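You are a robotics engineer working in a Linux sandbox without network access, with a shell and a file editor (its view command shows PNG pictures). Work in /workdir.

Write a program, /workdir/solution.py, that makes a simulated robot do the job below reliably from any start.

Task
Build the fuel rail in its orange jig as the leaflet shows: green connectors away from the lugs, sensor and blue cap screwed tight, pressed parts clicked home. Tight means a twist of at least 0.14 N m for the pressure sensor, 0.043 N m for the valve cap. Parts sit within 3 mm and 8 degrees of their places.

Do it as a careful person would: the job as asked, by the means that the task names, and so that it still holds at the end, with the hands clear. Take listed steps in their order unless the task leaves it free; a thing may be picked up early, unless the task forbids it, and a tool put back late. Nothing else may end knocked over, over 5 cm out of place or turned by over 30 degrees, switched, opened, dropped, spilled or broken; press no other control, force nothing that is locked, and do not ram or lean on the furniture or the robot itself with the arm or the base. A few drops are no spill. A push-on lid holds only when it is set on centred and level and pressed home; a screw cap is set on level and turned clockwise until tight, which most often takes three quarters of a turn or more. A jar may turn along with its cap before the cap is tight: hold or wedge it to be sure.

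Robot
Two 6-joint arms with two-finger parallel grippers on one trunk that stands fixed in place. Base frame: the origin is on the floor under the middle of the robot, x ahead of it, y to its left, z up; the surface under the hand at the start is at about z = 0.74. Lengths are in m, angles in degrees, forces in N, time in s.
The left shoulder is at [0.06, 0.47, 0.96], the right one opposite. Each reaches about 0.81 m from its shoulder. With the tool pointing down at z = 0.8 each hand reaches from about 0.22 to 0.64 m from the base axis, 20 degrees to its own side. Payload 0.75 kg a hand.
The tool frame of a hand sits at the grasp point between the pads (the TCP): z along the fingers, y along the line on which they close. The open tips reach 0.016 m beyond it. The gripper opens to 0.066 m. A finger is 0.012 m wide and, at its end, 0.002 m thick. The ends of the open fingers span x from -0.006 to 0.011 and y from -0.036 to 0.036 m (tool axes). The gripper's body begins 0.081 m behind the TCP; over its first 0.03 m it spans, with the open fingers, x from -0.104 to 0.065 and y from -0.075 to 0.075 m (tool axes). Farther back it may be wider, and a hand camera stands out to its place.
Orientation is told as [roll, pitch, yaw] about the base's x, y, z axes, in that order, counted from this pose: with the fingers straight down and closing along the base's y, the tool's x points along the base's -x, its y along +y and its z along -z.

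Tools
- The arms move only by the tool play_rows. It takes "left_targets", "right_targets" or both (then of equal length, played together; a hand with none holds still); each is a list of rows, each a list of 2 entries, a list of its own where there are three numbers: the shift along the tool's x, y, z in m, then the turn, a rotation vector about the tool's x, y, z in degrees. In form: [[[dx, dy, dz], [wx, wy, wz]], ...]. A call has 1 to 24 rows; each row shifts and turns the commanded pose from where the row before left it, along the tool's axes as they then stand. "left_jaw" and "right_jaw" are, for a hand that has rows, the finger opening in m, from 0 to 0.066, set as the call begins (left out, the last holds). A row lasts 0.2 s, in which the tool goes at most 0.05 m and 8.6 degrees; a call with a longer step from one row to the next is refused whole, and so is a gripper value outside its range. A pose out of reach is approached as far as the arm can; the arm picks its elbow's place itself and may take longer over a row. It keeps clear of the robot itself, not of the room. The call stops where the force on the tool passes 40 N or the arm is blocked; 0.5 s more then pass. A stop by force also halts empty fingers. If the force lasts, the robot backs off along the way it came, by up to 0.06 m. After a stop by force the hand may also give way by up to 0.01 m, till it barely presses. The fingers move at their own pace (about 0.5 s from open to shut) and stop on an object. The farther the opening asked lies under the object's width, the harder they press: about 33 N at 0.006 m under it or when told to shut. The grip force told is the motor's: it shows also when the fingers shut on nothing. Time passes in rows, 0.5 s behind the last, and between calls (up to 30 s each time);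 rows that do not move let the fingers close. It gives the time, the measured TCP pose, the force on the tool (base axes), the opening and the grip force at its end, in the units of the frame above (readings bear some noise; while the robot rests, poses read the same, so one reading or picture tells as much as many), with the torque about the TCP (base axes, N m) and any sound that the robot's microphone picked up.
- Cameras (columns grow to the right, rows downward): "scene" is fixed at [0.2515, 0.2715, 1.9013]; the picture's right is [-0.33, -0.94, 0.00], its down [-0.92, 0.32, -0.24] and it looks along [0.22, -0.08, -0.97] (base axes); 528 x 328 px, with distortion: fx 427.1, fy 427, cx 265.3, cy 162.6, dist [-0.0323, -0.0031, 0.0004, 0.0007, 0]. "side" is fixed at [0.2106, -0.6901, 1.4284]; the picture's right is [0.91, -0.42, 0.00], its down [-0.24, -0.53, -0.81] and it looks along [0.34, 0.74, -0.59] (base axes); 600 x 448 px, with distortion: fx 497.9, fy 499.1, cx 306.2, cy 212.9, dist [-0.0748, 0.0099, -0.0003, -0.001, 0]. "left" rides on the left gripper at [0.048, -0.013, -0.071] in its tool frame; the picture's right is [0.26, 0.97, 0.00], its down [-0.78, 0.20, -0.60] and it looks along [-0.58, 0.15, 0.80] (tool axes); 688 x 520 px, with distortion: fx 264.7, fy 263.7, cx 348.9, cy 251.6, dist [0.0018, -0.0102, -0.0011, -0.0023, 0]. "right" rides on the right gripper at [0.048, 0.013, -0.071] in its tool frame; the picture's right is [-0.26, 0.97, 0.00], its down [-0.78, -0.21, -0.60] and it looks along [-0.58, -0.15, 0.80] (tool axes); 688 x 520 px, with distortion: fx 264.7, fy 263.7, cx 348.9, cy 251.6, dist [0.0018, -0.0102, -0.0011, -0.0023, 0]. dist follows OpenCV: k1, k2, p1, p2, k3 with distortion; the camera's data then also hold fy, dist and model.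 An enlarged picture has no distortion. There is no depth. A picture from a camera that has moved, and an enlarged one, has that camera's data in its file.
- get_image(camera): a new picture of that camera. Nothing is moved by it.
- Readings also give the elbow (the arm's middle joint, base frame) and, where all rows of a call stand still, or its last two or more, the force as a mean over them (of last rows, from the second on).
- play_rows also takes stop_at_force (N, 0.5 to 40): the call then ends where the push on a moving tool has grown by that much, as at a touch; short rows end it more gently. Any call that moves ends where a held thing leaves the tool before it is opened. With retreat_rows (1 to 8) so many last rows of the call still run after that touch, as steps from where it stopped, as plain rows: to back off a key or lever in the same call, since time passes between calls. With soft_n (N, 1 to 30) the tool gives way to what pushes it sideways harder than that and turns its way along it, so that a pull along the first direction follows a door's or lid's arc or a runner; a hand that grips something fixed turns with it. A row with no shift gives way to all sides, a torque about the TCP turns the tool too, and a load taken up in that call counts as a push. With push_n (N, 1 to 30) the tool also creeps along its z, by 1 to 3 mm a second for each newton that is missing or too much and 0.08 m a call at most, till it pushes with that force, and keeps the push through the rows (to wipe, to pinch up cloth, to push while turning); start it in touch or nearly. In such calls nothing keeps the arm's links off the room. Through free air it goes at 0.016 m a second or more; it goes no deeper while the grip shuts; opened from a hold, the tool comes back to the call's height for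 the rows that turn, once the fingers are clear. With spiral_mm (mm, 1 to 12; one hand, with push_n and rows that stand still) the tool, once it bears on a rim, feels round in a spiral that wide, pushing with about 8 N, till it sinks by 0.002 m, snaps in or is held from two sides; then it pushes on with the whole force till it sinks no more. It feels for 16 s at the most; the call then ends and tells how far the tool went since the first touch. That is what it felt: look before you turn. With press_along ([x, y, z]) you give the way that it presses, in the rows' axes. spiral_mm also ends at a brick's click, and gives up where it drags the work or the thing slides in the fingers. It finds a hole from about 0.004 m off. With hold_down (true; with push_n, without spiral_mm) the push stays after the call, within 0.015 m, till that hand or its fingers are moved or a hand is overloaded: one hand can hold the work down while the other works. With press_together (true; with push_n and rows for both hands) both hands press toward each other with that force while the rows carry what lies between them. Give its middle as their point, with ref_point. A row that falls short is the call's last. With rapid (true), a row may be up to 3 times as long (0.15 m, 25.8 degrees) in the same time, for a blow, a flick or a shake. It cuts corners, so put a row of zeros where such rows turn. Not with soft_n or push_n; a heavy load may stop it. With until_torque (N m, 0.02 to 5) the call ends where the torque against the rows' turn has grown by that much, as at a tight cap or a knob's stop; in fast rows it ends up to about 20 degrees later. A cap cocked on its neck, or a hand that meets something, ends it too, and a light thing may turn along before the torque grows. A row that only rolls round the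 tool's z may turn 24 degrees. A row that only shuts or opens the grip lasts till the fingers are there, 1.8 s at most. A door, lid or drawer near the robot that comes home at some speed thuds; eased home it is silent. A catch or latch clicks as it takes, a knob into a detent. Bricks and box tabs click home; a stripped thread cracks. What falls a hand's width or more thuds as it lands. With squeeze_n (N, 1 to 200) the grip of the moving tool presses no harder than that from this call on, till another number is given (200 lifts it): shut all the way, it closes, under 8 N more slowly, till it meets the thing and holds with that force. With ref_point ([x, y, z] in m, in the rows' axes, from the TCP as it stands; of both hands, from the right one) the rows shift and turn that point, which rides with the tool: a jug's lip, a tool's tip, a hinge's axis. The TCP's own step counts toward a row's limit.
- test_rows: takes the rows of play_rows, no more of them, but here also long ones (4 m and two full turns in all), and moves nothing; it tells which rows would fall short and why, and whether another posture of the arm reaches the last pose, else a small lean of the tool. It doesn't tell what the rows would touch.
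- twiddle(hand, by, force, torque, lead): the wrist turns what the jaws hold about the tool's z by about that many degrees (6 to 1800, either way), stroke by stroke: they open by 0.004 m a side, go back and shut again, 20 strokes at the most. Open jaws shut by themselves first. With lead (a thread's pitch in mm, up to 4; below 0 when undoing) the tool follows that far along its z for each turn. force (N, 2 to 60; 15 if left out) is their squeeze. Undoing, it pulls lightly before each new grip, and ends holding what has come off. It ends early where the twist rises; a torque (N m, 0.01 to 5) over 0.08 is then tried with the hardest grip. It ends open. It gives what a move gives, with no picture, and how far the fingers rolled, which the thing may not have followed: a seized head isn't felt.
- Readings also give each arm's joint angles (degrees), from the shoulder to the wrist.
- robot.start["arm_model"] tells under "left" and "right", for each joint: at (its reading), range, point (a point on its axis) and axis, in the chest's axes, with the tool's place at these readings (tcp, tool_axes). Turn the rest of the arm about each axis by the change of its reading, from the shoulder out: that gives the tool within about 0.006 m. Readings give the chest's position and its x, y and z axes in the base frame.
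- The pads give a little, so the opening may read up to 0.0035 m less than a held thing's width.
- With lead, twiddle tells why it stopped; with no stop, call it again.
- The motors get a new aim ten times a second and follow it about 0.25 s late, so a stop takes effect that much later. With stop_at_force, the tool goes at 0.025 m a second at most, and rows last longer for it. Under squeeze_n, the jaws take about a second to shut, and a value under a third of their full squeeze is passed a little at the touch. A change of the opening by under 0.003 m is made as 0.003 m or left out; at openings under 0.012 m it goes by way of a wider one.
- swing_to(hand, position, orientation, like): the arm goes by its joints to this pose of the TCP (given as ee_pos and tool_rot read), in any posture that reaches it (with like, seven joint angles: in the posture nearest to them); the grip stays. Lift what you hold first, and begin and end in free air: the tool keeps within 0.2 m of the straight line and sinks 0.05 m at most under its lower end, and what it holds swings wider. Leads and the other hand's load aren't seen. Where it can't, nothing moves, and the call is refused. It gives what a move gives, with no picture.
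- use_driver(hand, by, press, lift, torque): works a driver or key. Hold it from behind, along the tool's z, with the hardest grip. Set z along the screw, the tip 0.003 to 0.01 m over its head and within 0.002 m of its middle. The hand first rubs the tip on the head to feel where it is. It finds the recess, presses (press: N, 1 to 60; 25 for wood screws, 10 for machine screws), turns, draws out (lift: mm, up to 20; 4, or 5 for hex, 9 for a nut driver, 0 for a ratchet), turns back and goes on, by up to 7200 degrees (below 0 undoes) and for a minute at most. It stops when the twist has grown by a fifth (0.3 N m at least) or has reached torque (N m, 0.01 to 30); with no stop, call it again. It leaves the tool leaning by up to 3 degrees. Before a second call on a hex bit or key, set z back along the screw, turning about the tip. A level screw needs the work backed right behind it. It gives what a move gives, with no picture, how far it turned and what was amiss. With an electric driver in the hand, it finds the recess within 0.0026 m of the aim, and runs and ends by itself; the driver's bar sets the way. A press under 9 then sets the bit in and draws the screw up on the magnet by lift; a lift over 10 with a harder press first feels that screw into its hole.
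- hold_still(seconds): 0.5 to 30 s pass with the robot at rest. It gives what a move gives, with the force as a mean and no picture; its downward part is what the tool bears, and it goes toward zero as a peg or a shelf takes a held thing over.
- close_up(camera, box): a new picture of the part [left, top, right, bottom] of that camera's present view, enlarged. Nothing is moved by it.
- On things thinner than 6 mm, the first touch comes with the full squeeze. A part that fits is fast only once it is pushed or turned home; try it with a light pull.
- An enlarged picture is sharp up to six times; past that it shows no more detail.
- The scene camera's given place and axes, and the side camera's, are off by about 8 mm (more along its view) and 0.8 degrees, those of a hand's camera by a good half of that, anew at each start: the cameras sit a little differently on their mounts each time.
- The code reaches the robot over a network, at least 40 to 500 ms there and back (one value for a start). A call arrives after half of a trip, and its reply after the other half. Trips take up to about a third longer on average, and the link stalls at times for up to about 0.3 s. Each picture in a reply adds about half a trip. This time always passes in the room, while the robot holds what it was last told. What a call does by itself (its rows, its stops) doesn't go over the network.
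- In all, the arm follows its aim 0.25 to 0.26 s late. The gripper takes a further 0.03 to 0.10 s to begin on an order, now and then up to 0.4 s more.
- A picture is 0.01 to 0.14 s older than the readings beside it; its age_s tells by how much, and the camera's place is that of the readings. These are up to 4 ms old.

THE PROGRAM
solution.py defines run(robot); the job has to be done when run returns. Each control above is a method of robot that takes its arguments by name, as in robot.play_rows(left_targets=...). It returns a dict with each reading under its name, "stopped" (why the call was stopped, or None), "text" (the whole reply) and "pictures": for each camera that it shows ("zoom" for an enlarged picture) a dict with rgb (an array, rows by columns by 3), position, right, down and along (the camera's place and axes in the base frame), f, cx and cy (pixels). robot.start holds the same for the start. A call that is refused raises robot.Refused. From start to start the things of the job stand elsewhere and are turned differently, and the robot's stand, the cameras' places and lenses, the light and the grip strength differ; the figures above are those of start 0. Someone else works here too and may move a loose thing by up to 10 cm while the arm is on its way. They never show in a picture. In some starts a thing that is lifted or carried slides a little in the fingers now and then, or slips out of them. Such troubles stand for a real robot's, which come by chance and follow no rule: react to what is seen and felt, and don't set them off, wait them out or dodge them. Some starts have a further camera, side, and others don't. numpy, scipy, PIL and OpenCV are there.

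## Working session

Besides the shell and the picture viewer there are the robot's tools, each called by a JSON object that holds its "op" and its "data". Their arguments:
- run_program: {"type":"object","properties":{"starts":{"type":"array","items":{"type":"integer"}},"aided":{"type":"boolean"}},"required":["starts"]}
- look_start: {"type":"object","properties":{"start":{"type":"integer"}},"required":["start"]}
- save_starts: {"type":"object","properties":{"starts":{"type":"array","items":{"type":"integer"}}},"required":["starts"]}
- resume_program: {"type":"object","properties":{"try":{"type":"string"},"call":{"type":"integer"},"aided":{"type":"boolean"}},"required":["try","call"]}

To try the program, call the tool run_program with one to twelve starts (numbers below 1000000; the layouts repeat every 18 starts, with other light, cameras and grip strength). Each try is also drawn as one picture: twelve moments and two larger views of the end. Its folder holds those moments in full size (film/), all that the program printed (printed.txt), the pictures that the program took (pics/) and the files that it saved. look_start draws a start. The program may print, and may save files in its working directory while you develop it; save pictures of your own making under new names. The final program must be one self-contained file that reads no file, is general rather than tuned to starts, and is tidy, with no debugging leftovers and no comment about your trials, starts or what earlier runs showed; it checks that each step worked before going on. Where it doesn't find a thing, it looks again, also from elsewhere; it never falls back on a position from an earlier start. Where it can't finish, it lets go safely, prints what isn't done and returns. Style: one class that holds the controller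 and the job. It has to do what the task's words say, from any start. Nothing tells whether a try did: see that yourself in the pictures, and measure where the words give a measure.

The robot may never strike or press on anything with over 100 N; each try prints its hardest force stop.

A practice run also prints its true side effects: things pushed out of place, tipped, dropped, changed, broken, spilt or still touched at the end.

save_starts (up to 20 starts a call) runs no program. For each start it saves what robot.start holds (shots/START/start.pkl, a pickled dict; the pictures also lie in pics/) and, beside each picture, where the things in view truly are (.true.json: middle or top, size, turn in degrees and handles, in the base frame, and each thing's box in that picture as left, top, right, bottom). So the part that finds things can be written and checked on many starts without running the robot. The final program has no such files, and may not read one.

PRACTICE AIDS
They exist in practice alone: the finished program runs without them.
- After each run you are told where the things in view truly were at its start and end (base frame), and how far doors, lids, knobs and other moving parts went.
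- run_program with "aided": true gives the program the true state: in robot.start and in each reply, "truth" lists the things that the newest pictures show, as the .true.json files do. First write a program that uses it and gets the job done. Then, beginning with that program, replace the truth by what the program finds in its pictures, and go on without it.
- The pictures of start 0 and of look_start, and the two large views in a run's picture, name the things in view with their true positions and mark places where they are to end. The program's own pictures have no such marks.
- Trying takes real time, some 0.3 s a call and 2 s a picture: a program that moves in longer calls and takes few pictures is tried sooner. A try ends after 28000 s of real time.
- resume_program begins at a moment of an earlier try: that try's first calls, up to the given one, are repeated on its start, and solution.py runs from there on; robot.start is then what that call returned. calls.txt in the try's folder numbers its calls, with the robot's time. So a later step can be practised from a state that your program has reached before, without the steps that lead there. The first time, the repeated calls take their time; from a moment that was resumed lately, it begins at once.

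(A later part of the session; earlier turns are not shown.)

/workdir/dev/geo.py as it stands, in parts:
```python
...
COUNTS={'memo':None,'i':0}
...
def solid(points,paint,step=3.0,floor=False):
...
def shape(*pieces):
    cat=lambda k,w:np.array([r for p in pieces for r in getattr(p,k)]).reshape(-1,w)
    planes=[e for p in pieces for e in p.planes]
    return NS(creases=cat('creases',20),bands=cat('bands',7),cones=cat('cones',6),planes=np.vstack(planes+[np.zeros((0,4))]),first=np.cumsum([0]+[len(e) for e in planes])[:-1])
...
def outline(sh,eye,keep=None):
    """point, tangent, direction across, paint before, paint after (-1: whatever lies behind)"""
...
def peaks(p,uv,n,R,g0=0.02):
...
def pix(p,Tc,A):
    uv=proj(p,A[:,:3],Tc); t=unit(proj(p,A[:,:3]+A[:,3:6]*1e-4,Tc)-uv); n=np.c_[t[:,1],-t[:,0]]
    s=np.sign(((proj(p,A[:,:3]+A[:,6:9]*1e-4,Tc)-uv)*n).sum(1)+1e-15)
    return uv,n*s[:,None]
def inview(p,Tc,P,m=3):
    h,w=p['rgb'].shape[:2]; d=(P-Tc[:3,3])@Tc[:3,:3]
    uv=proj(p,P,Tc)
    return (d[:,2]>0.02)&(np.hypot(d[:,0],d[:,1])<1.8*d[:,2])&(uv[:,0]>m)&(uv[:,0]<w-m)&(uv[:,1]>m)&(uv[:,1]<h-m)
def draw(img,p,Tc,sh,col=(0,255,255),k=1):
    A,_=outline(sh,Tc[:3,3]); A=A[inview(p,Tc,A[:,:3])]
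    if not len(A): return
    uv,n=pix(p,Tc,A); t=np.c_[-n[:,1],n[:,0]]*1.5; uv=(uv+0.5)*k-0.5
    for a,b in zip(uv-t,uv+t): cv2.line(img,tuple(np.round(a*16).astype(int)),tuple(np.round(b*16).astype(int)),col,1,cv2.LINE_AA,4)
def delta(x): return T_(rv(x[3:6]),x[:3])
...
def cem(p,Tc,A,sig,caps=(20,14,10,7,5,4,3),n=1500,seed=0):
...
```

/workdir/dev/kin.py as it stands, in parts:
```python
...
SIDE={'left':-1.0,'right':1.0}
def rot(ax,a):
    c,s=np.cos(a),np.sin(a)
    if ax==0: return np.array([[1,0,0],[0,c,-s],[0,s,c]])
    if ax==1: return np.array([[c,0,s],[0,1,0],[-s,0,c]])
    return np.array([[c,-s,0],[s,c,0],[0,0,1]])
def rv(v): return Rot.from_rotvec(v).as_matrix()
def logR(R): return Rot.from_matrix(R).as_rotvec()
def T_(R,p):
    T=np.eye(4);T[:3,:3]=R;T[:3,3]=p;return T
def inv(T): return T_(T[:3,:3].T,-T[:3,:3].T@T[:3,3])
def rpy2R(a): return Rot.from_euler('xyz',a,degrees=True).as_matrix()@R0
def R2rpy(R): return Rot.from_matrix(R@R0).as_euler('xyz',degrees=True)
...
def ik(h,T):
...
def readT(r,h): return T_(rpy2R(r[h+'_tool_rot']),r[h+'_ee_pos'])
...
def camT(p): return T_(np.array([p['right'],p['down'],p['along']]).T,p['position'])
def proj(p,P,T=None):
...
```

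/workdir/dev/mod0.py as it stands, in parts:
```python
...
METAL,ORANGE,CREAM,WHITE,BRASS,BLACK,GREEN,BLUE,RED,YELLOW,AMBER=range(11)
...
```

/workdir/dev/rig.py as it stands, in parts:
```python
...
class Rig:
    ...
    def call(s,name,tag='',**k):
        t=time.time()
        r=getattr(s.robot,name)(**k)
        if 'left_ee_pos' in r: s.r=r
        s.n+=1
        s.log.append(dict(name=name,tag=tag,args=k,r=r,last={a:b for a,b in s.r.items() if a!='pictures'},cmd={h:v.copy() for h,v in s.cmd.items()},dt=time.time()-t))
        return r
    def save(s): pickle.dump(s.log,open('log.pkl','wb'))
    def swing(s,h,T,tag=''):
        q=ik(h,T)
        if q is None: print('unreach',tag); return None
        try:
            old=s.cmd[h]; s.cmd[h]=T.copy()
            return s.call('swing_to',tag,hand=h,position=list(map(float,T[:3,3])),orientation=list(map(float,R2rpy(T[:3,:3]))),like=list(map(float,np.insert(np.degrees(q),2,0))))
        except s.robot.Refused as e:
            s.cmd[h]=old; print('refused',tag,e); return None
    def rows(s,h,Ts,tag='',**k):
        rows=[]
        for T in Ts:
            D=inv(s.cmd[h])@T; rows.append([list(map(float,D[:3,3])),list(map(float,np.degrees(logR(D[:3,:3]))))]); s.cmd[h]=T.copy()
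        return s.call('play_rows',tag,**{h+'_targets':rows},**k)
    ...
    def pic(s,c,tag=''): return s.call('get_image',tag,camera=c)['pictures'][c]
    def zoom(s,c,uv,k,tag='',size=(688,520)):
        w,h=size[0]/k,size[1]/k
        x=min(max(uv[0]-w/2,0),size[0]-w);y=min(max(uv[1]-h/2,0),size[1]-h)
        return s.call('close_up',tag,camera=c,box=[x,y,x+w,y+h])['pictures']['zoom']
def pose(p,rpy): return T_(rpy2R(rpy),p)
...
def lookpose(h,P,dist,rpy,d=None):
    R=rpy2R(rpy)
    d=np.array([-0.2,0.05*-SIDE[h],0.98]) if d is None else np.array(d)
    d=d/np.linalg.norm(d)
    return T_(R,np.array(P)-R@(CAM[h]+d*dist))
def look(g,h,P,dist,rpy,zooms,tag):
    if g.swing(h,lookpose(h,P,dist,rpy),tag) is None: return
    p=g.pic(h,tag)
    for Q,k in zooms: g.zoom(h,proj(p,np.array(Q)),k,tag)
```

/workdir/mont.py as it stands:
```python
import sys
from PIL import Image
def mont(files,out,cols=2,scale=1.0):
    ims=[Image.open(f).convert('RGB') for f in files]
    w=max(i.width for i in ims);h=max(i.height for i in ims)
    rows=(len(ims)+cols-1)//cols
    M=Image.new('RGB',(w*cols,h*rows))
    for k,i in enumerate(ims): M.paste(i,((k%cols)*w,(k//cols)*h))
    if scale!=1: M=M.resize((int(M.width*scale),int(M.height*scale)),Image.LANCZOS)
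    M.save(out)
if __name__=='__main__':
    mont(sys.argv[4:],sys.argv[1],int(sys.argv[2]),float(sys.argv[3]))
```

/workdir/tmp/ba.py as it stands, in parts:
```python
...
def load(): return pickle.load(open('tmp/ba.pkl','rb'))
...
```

View /workdir/tmp/a.png

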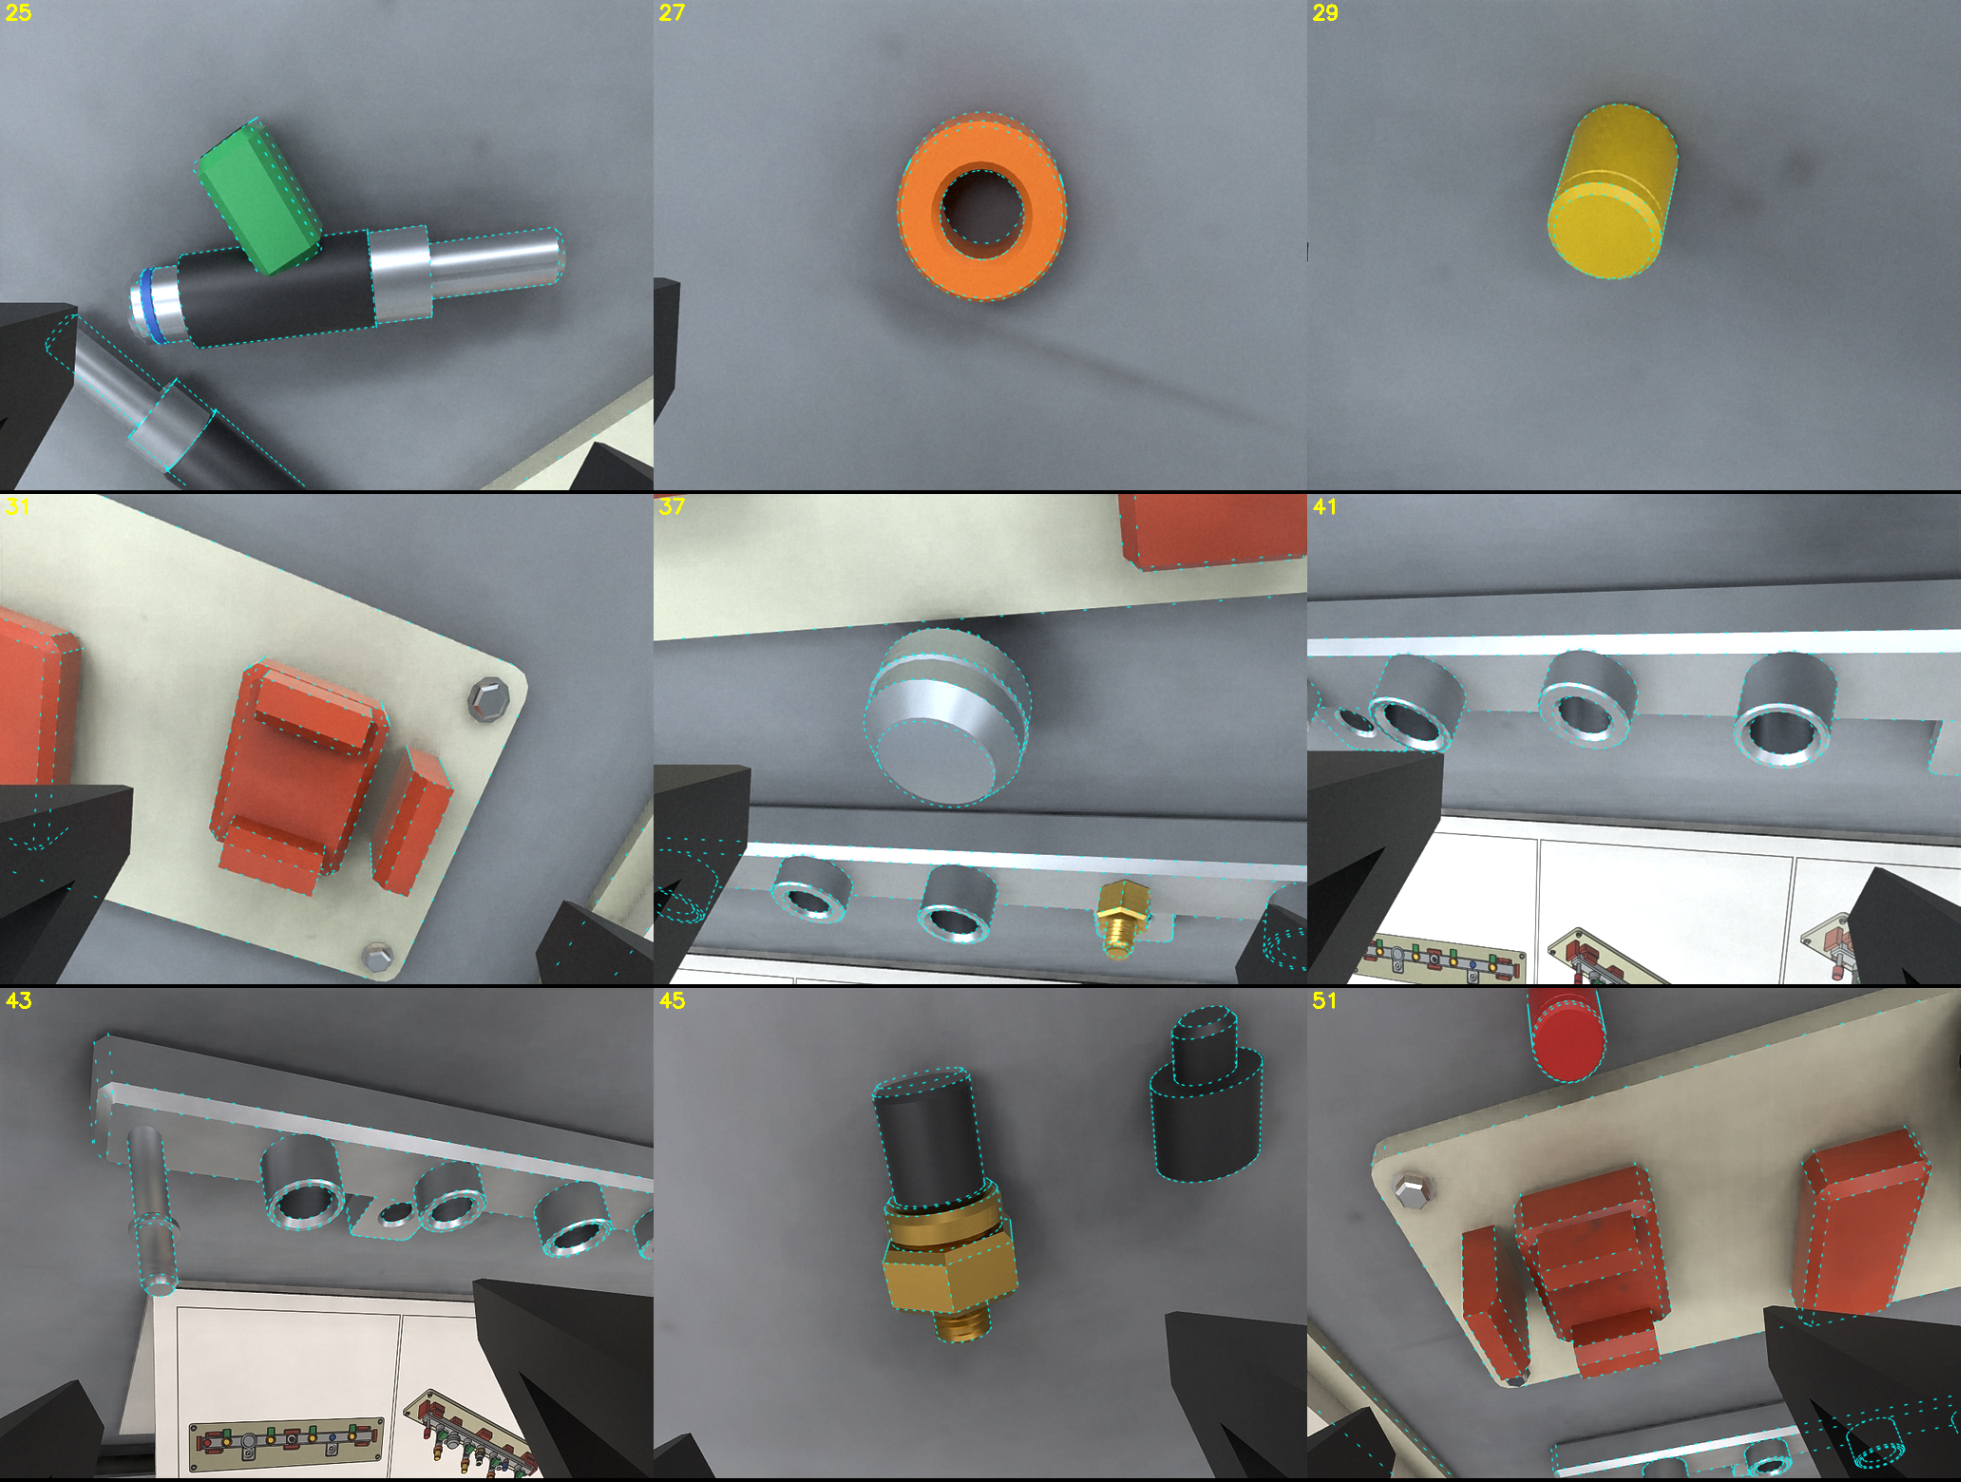

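```bash
cd /workdir
cat > solution.py <<'EOF'
import sys; sys.path.insert(0,'/workdir/dev')
from rig import *
import cv2
def run(robot):
    g=Rig(robot); rng=np.random.default_rng(1)
    try:
        rail=[t for t in robot.start['truth'] if t['name']=='fuel rail'][0]['centre']
        park={'right':pose([0.3,-0.62,1.05],[0,0,0]),'left':pose([0.3,0.62,1.05],[0,0,0])}
        g.swing('right',park['right']); g.swing('left',park['left'])
        for c in('scene','side'): g.pic(c,'fixed')
        for h in SIDE:
            g.swing(h,pose([0.4,-0.25*SIDE[h],0.95],[0,0,0]))
            for w in (0.066,0.045,0.024,0.012,0.066):
                g.rows(h,[g.cmd[h]]*2,**{h+'_jaw':w}); g.zoom(h,(345,230),2.2,f'finger')
            n=0
            while n<28:
                P=[0.5+rng.uniform(-.02,.02),rail[1]+rng.uniform(-.2,.2),0.76]
                R=rv(np.r_[rng.normal(size=2)*0.35,0])@rpy2R([0,0,rng.uniform(-60,60) if n%2 else rng.uniform(-180,180)])
                T=lookpose(h,P,rng.uniform(.17,.3),R2rpy(R),[-0.1,0,1]); q=ik(h,T)
                if q is None or T[2,3]<0.85 or T[0,3]>0.56 or R[2,2]>-0.7 or abs(q[5])>2.9 or abs(q[3])>1.6 or q[2]<0.35 or q[4]>2.1 or q[4]<0.2: continue
                if g.swing(h,T,'cal') is not None: g.call('hold_still',seconds=0.5); g.pic(h,'cal'); n+=1
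            g.swing(h,park[h])
        if abs(rail[0]-0.651)<0.002:
            A=pose([0.38,0.03,0.98],[0,-35,-90]); g.swing('left',A); g.rows('left',[A]*2,left_jaw=0.03)
            for yaw in (0,90,45):
                A=pose([0.38,0.03,0.98],[0,-35,-90])@T_(rot(2,np.radians(yaw)),[0,0,0]); g.swing('left',A)
                look(g,'right',A[:3,3]+[0,0.02,0.03],0.27,[0,-70,90],[(A[:3,3]+[0,0.02,0.03],1.8)],'other')
    finally: g.save()
EOF
```

```text
(no output)
```

{"op": "run_program", "data": {"starts": [0,3,8,12], "aided": true}}

```text
start 0: the program ran to its end; ended at 291 s after 210 calls; force stops 0; side effects: none; picture: runs/006_start0/film.png
truly, at the start (base frame, m): fuel rail middle [0.651, 0.078, 0.769], turned -92.0 degrees; cushion ring middle [0.419, 0.633, 0.745], turned -69.0 degrees; nozzle cap middle [0.299, 0.193, 0.749], turned 174.0 degrees; cushion ring middle [0.304, 0.501, 0.745], turned -59.0 degrees; nozzle cap middle [0.716, 0.389, 0.749], turned -104.0 degrees; cushion ring middle [0.407, 0.381, 0.745], turned 162.0 degrees; nozzle cap middle [0.467, 0.475, 0.749], turned -146.0 degrees; cushion ring middle [0.358, 0.268, 0.745], turned 109.0 degrees; nozzle cap middle [0.678, 0.458, 0.749], turned 116.0 degrees; fuel injector middle [0.4, 0.186, 0.748], turned 147.0 degrees; fuel injector middle [0.495, 0.054, 0.756], turned 116.0 degrees; fuel injector middle [0.597, 0.461, 0.748], turned 35.0 degrees; fuel injector middle [0.419, 0.126, 0.748], turned -84.0 degrees; pressure sensor middle [0.621, -0.342, 0.752], turned -95.0 degrees; pulse damper middle [0.577, 0.14, 0.756], turned -104.0 degrees; mounting bush middle [0.612, -0.294, 0.749], turned -178.0 degrees
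truly, at the end (base frame, m): fuel rail middle [0.651, 0.078, 0.769], turned -92.0 degrees; cushion ring middle [0.419, 0.633, 0.745], turned -69.0 degrees; nozzle cap middle [0.299, 0.193, 0.749], turned 174.0 degrees; cushion ring middle [0.304, 0.501, 0.745], turned -59.0 degrees; nozzle cap middle [0.716, 0.389, 0.749], turned -104.0 degrees; cushion ring middle [0.407, 0.381, 0.745], turned 162.0 degrees; nozzle cap middle [0.467, 0.475, 0.749], turned -146.0 degrees; cushion ring middle [0.358, 0.268, 0.745], turned 109.0 degrees; nozzle cap middle [0.678, 0.458, 0.749], turned 116.0 degrees; fuel injector middle [0.4, 0.186, 0.748], turned 147.0 degrees; fuel injector middle [0.495, 0.054, 0.756], turned 116.0 degrees; fuel injector middle [0.597, 0.461, 0.748], turned 35.0 degrees; fuel injector middle [0.419, 0.126, 0.748], turned -84.0 degrees; pressure sensor middle [0.621, -0.342, 0.752], turned -95.0 degrees; pulse damper middle [0.577, 0.14, 0.756], turned -104.0 degrees; mounting bush middle [0.612, -0.294, 0.749], turned -178.0 degrees

start 3: the program ran to its end; ended at 211 s after 196 calls; force stops 0; side effects: none; picture: runs/006_start3/film.png
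truly, at the start (base frame, m): fuel rail middle [0.6, -0.099, 0.769], turned -94.0 degrees; cushion ring middle [0.288, 0.002, 0.745], turned -7.0 degrees; nozzle cap middle [0.495, 0.335, 0.749], turned 33.0 degrees; cushion ring middle [0.606, 0.286, 0.745], turned 96.0 degrees; nozzle cap middle [0.672, 0.248, 0.749], turned -31.0 degrees; cushion ring middle [0.339, 0.253, 0.745], turned 99.0 degrees; nozzle cap middle [0.273, 0.199, 0.749], turned 138.0 degrees; cushion ring middle [0.515, 0.184, 0.745], turned 116.0 degrees; nozzle cap middle [0.428, 0.228, 0.749], turned 83.0 degrees; fuel injector middle [0.648, 0.18, 0.752], turned 78.0 degrees; fuel injector middle [0.437, -0.097, 0.756], turned -75.0 degrees; fuel injector middle [0.433, 0.084, 0.751], turned 7.0 degrees; fuel injector middle [0.719, 0.274, 0.748], turned 103.0 degrees; pressure sensor middle [0.513, -0.614, 0.752], turned 62.0 degrees; pulse damper middle [0.358, -0.392, 0.756], turned -144.0 degrees; mounting bush middle [0.553, -0.268, 0.749], turned 151.0 degrees
truly, at the end (base frame, m): fuel rail middle [0.6, -0.099, 0.769], turned -94.0 degrees; cushion ring middle [0.288, 0.002, 0.745], turned -7.0 degrees; nozzle cap middle [0.495, 0.335, 0.749], turned 33.0 degrees; cushion ring middle [0.606, 0.286, 0.745], turned 96.0 degrees; nozzle cap middle [0.672, 0.248, 0.749], turned -31.0 degrees; cushion ring middle [0.339, 0.253, 0.745], turned 99.0 degrees; nozzle cap middle [0.273, 0.199, 0.749], turned 138.0 degrees; cushion ring middle [0.515, 0.184, 0.745], turned 116.0 degrees; nozzle cap middle [0.428, 0.228, 0.749], turned 83.0 degrees; fuel injector middle [0.648, 0.18, 0.752], turned 78.0 degrees; fuel injector middle [0.437, -0.097, 0.756], turned -75.0 degrees;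 fuel injector middle [0.433, 0.084, 0.751], turned 7.0 degrees; fuel injector middle [0.719, 0.274, 0.748], turned 103.0 degrees; pressure sensor middle [0.513, -0.614, 0.752], turned 62.0 degrees; pulse damper middle [0.358, -0.392, 0.756], turned -144.0 degrees; mounting bush middle [0.553, -0.268, 0.749], turned 151.0 degrees

start 8: the program ran to its end; ended at 252 s after 196 calls; force stops 0; side effects: none; picture: runs/006_start8/film.png
truly, at the start (base frame, m): fuel rail middle [0.588, 0.05, 0.769], turned -90.0 degrees; cushion ring middle [0.35, 0.344, 0.745], turned -51.0 degrees; nozzle cap middle [0.551, 0.533, 0.749], turned -102.0 degrees; cushion ring middle [0.348, 0.504, 0.745], turned -22.0 degrees; nozzle cap middle [0.531, 0.123, 0.749], turned 22.0 degrees; cushion ring middle [0.77, 0.387, 0.745], turned 81.0 degrees; nozzle cap middle [0.571, 0.389, 0.749], turned -117.0 degrees; cushion ring middle [0.71, 0.283, 0.745], turned -121.0 degrees; nozzle cap middle [0.671, 0.36, 0.749], turned 66.0 degrees; fuel injector middle [0.355, 0.25, 0.748], turned 154.0 degrees; fuel injector middle [0.515, 0.0, 0.756], turned 2.0 degrees; fuel injector middle [0.354, 0.443, 0.748], turned 3.0 degrees; fuel injector middle [0.625, 0.263, 0.748], turned -13.0 degrees; pressure sensor middle [0.329, -0.043, 0.752], turned 166.0 degrees; pulse damper middle [0.359, -0.168, 0.756], turned -88.0 degrees; mounting bush middle [0.448, -0.076, 0.757], turned -134.0 degrees
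truly, at the end (base frame, m): fuel rail middle [0.588, 0.05, 0.769], turned -90.0 degrees; cushion ring middle [0.35, 0.344, 0.745], turned -51.0 degrees; nozzle cap middle [0.551, 0.533, 0.749], turned -102.0 degrees; cushion ring middle [0.348, 0.504, 0.745], turned -22.0 degrees; nozzle cap middle [0.531, 0.123, 0.749], turned 22.0 degrees; cushion ring middle [0.77, 0.387, 0.745], turned 81.0 degrees; nozzle cap middle [0.571, 0.389, 0.749], turned -117.0 degrees; cushion ring middle [0.71, 0.283, 0.745], turned -121.0 degrees; nozzle cap middle [0.671, 0.36, 0.749], turned 66.0 degrees; fuel injector middle [0.355, 0.25, 0.748], turned 154.0 degrees; fuel injector middle [0.515, 0.0, 0.756], turned 2.0 degrees; fuel injector middle [0.354, 0.443, 0.748], turned 3.0 degrees; fuel injector middle [0.625, 0.263, 0.748], turned -13.0 degrees; pressure sensor middle [0.329, -0.043, 0.752], turned 166.0 degrees; pulse damper middle [0.359, -0.168, 0.756], turned -88.0 degrees; mounting bush middle [0.448, -0.076, 0.757], turned -134.0 degrees

start 12: the program ran to its end; ended at 250 s after 196 calls; force stops 0; side effects: none; picture: runs/006_start12/film.png
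truly, at the start (base frame, m): fuel rail middle [0.604, -0.041, 0.769], turned -89.0 degrees; cushion ring middle [0.587, 0.258, 0.745], turned 170.0 degrees; nozzle cap middle [0.452, 0.23, 0.749], turned -80.0 degrees; cushion ring middle [0.69, 0.294, 0.745], turned 36.0 degrees; nozzle cap middle [0.553, 0.092, 0.749], turned -19.0 degrees; cushion ring middle [0.403, 0.02, 0.745], turned 127.0 degrees; nozzle cap middle [0.651, 0.192, 0.749], turned -110.0 degrees; cushion ring middle [0.257, 0.033, 0.745], turned -80.0 degrees; nozzle cap middle [0.321, 0.355, 0.749], turned 42.0 degrees; fuel injector middle [0.454, 0.31, 0.748], turned -120.0 degrees; fuel injector middle [0.377, 0.211, 0.749], turned 146.0 degrees; fuel injector middle [0.538, 0.046, 0.748], turned 169.0 degrees; fuel injector middle [0.46, 0.127, 0.753], turned 80.0 degrees; pressure sensor middle [0.498, -0.134, 0.76], turned 26.0 degrees; pulse damper middle [0.418, -0.461, 0.756], turned -67.0 degrees; mounting bush middle [0.588, -0.446, 0.749], turned 79.0 degrees
truly, at the end (base frame, m): fuel rail middle [0.604, -0.041, 0.769], turned -89.0 degrees; cushion ring middle [0.587, 0.258, 0.745], turned 170.0 degrees; nozzle cap middle [0.452, 0.23, 0.749], turned -80.0 degrees; cushion ring middle [0.69, 0.294, 0.745], turned 36.0 degrees; nozzle cap middle [0.553, 0.092, 0.749], turned -19.0 degrees; cushion ring middle [0.403, 0.02, 0.745], turned 127.0 degrees; nozzle cap middle [0.651, 0.192, 0.749], turned -110.0 degrees; cushion ring middle [0.257, 0.033, 0.745], turned -80.0 degrees; nozzle cap middle [0.321, 0.355, 0.749], turned 42.0 degrees; fuel injector middle [0.454, 0.31, 0.748], turned -120.0 degrees; fuel injector middle [0.377, 0.211, 0.749], turned 146.0 degrees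; fuel injector middle [0.538, 0.046, 0.748], turned 169.0 degrees; fuel injector middle [0.46, 0.127, 0.753], turned 80.0 degrees; pressure sensor middle [0.498, -0.134, 0.76], turned 26.0 degrees; pulse damper middle [0.418, -0.461, 0.756], turned -67.0 degrees; mounting bush middle [0.588, -0.446, 0.749], turned 79.0 degrees
```

```bash
cd /workdir; cat runs/006*/printed.txt; python3 - <<'EOF'
import sys,pickle,numpy as np
from PIL import Image
L=pickle.load(open('runs/006_start0/log.pkl','rb'))
Z=[(i,e) for i,e in enumerate(L) if e['name']=='close_up']
for k,(i,e) in enumerate(Z): Image.fromarray((255*(e['r']['pictures']['zoom']['rgb']/255)**0.6).astype(np.uint8)).save(f'tmp/z{k:02d}.png'); print(k,i,e['tag'],end='; ')
EOF
python3 mont.py tmp/a.png 3 0.9 tmp/z0[0-2].png tmp/z1[0-2].png
```

```text
0 6 finger; 1 8 finger; 2 10 finger; 3 12 finger; 4 14 finger; 5 102 finger; 6 104 finger; 7 106 finger; 8 108 finger; 9 110 finger; 10 201 other; 11 205 other; 12 209 other; 
```

View /workdir/tmp/a.png

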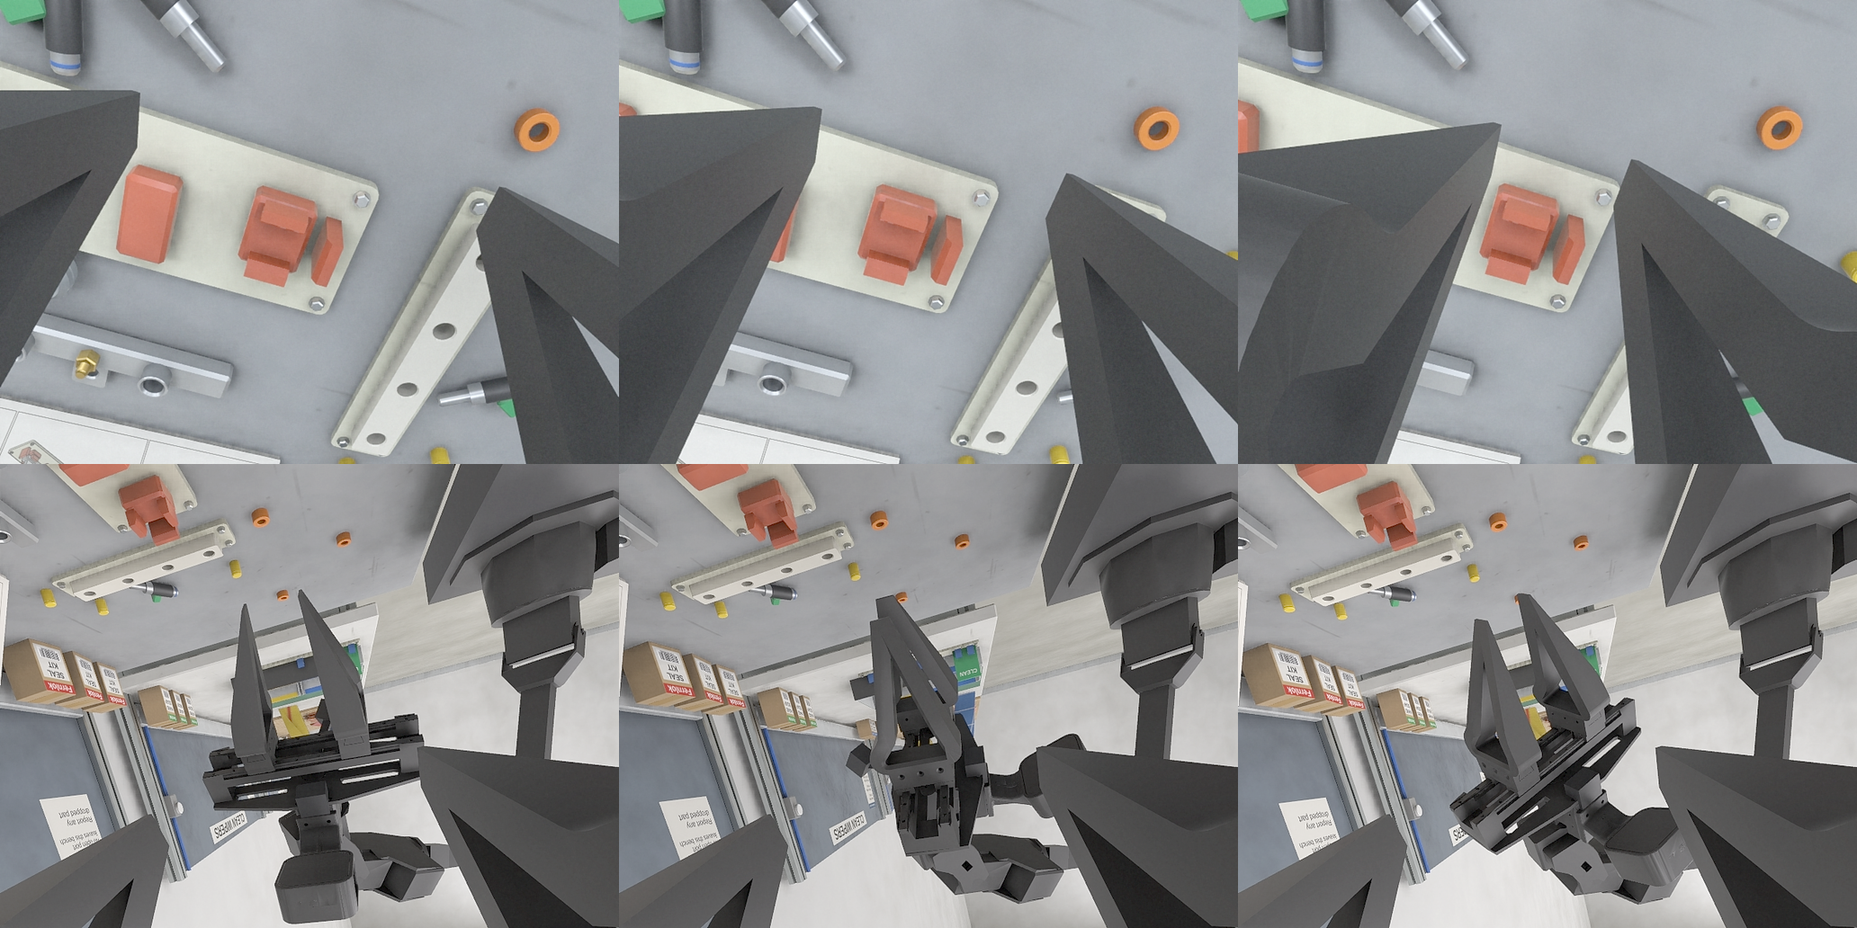

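```bash
cd /workdir; cat > tmp/fing.py <<'EOF'
import sys;sys.path.insert(0,'dev')
from mod0 import *
import geo,pickle
np.set_printoptions(precision=2,suppress=True,linewidth=200)
V=[]
for s in (0,3,8,12):
    L=pickle.load(open(f'runs/006_start{s}/log.pkl','rb'))
    for e in L:
        if e['tag']=='finger':
            h=e['args']['camera'];p=e['r']['pictures']['zoom']
            V.append((s,h,p,inv(readT(e['last'],h))@camT(p),e['last'][h+'_grip_width']))
    del L
for s,h,p,X,w in V[::5]: print(s,h,X[:3,3]*1000,X[:3,:3].T.ravel().round(4).tolist(),w)
print([v[4] for v in V[:10]])
def ray(k,u,v):
    s,h,p,X,w=V[k]; d=X[:3,:3]@[(u/0.9-p['cx'])/p['f'],(v/0.9-p['cy'])/p['f'],1]; return X[:3,3],d/np.linalg.norm(d),w
def tri(obs):
    A=0;b=0
    for k,sg,u,v in obs:
        o,d,w=ray(k,u,v); M=np.eye(3)-np.outer(d,d); A=A+M; b=b+M@(o-[0,sg*w/2,0])
    return np.linalg.solve(A,b)*1000
print('A',tri([(0,-1,139,92),(0,1,499,187),(2,-1,262,124),(2,1,396,160)]))
print('B',tri([(0,-1,137,147),(0,1,477,229),(2,1,376,209)]))
print('cut',tri([(0,-1,91,170),(0,1,523,271),(2,1,404,244)]))
for k,sg,u,v,n in((0,-1,0,375,'far edge'),(0,1,522,462,'far edge'),(0,1,618,300,'near edge'),(0,-1,0,150,'near edge')):
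    o,d,w=ray(k,u,v); t=(sg*w/2-0.0008-o[1])/d[1]; print(n,(o+t*d)*1000)
pickle.dump(V,open('tmp/fing.pkl','wb'))
EOF
python3 tmp/fing.py
```

```text
0 left [ 47.77 -13.5  -71.3 ] [0.2556, 0.9668, 0.0007, -0.7749, 0.2054, -0.5977, -0.578, 0.1522, 0.8017] 0.0659
0 right [ 47.79  12.44 -70.69] [-0.2562, 0.9666, 0.0006, -0.7759, -0.2054, -0.5963, -0.5763, -0.1532, 0.8027] 0.0659
3 left [ 48.45 -11.9  -71.64] [0.2572, 0.9664, -0.0009, -0.7764, 0.206, -0.5957, -0.5756, 0.1538, 0.8032] 0.0659
3 right [ 48.44  12.92 -70.72] [-0.2542, 0.9671, -0.0005, -0.7773, -0.2045, -0.5949, -0.5756, -0.1509, 0.8037] 0.0659
8 left [ 48.21 -11.81 -71.7 ] [0.2558, 0.9667, -0.0011, -0.7765, 0.2049, -0.5959, -0.5759, 0.1533, 0.803] 0.066
8 right [ 49.55  13.68 -69.54] [-0.2571, 0.9664, -0.0012, -0.7756, -0.2072, -0.5964, -0.5766, -0.1524, 0.8027] 0.066
12 left [ 47.1  -12.55 -71.58] [0.2549, 0.967, -0.0, -0.7754, 0.2044, -0.5975, -0.5777, 0.1522, 0.8019] 0.066
12 right [ 47.67  12.78 -70.64] [-0.2575, 0.9663, -0.0002, -0.7747, -0.2065, -0.5976, -0.5774, -0.1538, 0.8018] 0.066
[0.0659, 0.0451, 0.024, 0.0122, 0.0656, 0.0659, 0.0451, 0.024, 0.0122, 0.0659]
A [14.04 -1.99 15.27]
B [ 3.88 -1.91 15.56]
cut [ 9.92 -2.3  -6.16]
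far edge [  2.85 -33.75 -36.59]
far edge [ -8.61  32.15 -27.84]
near edge [ 18.53  32.15 -22.96]
near edge [ 25.08 -33.75 -32.15]
```

```bash
cd /workdir; cat > tmp/fing2.py <<'EOF'
import sys;sys.path.insert(0,'dev')
from mod0 import *
import geo,pickle
np.set_printoptions(precision=2,suppress=True,linewidth=200)
V=pickle.load(open('tmp/fing.pkl','rb'))
F=dict(xa=8,za=15.5,xb=-2.5,zb=15.5,xa2=16,xb2=-12,t0=1.2,t1=11,t2=11,xc=3.5,zc=-6,xc1=7,xc2=-4,gap=0.0)
def fingers(g,w):
    g=NS(**g); P=[]
    for s in(1,-1):
        y=w*500+g.gap
        P.append(solid([(g.xa,s*y,g.za),(g.xb,s*y,g.zb),(g.xa,s*(y+g.t0),g.za),(g.xb,s*(y+g.t0),g.zb),(g.xa2,s*y,-22),(g.xb2,s*y,-22),(g.xa2,s*(y+g.t1),-22),(g.xb2,s*(y+g.t2),-22)],BLACK,1.0))
        q=solid([(g.xc,s*y,g.zc),(g.xc1,s*y,-22),(g.xc2,s*y,-22),(g.xc,s*(y+0.1),-22)],BLACK,1.0); q.planes=[]; P.append(q)
    return shape(*P)
C={}
for s,h,p,X,w in V: C.setdefault((s,h),X.copy())
C0={k:v.copy() for k,v in C.items()}
for s,h,p,X,w in V[::5]:
    A,_=outline(fingers(F,w),X[:3,3]);A=A[inview(p,X,A[:,:3])&(A[:,10]<0)]
    C[s,h],c=cem(p,X,A,np.array([.004]*3+[.008]*3),caps=(60,40,30,20,15,10,8,6,5))
g=dict(F);gk=list(g);ck=list(C)
for it,sig in enumerate((10,10,8,8,6,6,5,4,4,3,3,2,2,1.5,1.5,1,1)):
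    N=len(gk)+6*len(ck);H=np.zeros((N,N));b=np.zeros(N);rs=[]
    for s,h,p,X,w in V:
        if w<0.02: continue
        Tc=C[s,h];geo.COUNTS.update(memo=[],i=0);sh=fingers(g,w);A,idx=outline(sh,Tc[:3,3]);ok=inview(p,Tc,A[:,:3],5);A=A[ok];idx=idx[ok]
        uv,n=pix(p,Tc,A);pos,sc=peaks(p,uv,n,int(3*sig)+2); ww=sc*np.exp(-pos**2/2/sig**2);W=ww.sum(1);t=(ww*pos).sum(1)/(W+1e-9);W=W/(W+.15)
        J=np.zeros((len(A),N));f=lambda P,Tc:((proj(p,P,Tc)-uv)*n).sum(1)
        for j,k in enumerate(gk):
            geo.COUNTS['i']=0;s2=fingers({**g,k:g[k]+1e-4},w)
            if s2.creases.shape==sh.creases.shape and np.abs(s2.creases[:,:3]-sh.creases[:,:3]).max()<1e-6: J[:,j]=f(s2.creases[idx,:3],Tc)/1e-4
        geo.COUNTS['memo']=None
        for a in range(6): J[:,len(gk)+6*ck.index((s,h))+a]=f(A[:,:3],Tc@delta(np.eye(6)[a]*1e-6))/1e-6
        H+=J.T@(J*W[:,None])/sig**2;b+=J.T@(W*t)/sig**2;rs.append((W*t*t).sum()/W.sum())
    pr=np.r_[np.full(len(gk),0.5),np.tile([.0004]*3+[.0008]*3,len(ck))]
    for i,k in enumerate(ck):
        D=inv(C[k])@C0[k]; b[len(gk)+6*i:][:6]+=np.r_[D[:3,3],logR(D[:3,:3])]/pr[-6:]**2
    x=np.linalg.solve(H+np.diag(1/pr**2),b)
    for j,k in enumerate(gk): g[k]+=x[j]
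    for i,k in enumerate(ck): C[k]=C[k]@delta(x[len(gk)+6*i:][:6])
print(np.sqrt(np.mean(rs)),' '.join(f'{k}={v:.2f}' for k,v in g.items()))
for k in ck: print(k,C[k][:3,3]*1000,(C[k][:3,3]-C0[k][:3,3])*1000,np.degrees(logR(C[k][:3,:3]@C0[k][:3,:3].T)))
ims=[]
for i in (0,2,15,17,30,36):
    s,h,p,X,w=V[i];im=(255*(p['rgb']/255)**0.6).astype(np.uint8);draw(im,p,C[s,h],fingers(g,w));ims.append(im[:400])
cv2.imwrite('tmp/a.png',cv2.resize(np.vstack([np.hstack(ims[:3]),np.hstack(ims[3:])]),None,fx=.85,fy=.85)[...,::-1])
pickle.dump((g,C),open('tmp/fing2.pkl','wb'))
EOF
time python3 tmp/fing2.py
```

```text
0.7137577 xa=9.14 za=16.81 xb=-0.69 zb=17.32 xa2=17.59 xb2=-13.17 t0=-3.15 t1=14.15 t2=11.00 xc=5.15 zc=-6.78 xc1=9.04 xc2=-1.80 gap=3.33
(0, 'left') [ 43.76 -11.1  -70.73] [-4.01  2.4   0.57] [ 0.32 -0.11 -0.18]
(0, 'right') [ 49.6   16.75 -75.09] [ 1.81  4.31 -4.4 ] [-0.16 -0.18 -0.11]
(3, 'left') [ 49.78  -9.63 -72.46] [ 1.33  2.27 -0.82] [0.02 0.03 0.23]
(3, 'right') [ 51.03  15.21 -80.07] [ 2.59  2.3  -9.35] [-0.12  0.02  0.09]
(8, 'left') [ 49.43  -7.16 -72.71] [ 1.22  4.65 -1.01] [0.03 0.03 0.27]
(8, 'right') [ 46.47  10.25 -75.14] [-3.08 -3.43 -5.6 ] [-0.07 -0.04 -0.1 ]
(12, 'left') [ 49.11 -14.56 -66.34] [ 2.01 -2.01  5.25] [0.29 0.11 0.21]
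(12, 'right') [ 45.79  10.3  -69.34] [-1.88 -2.49  1.3 ] [-0.19  0.02  0.03]
real	1m22.362s
user	1m50.207s
sys	0m0.491s
```

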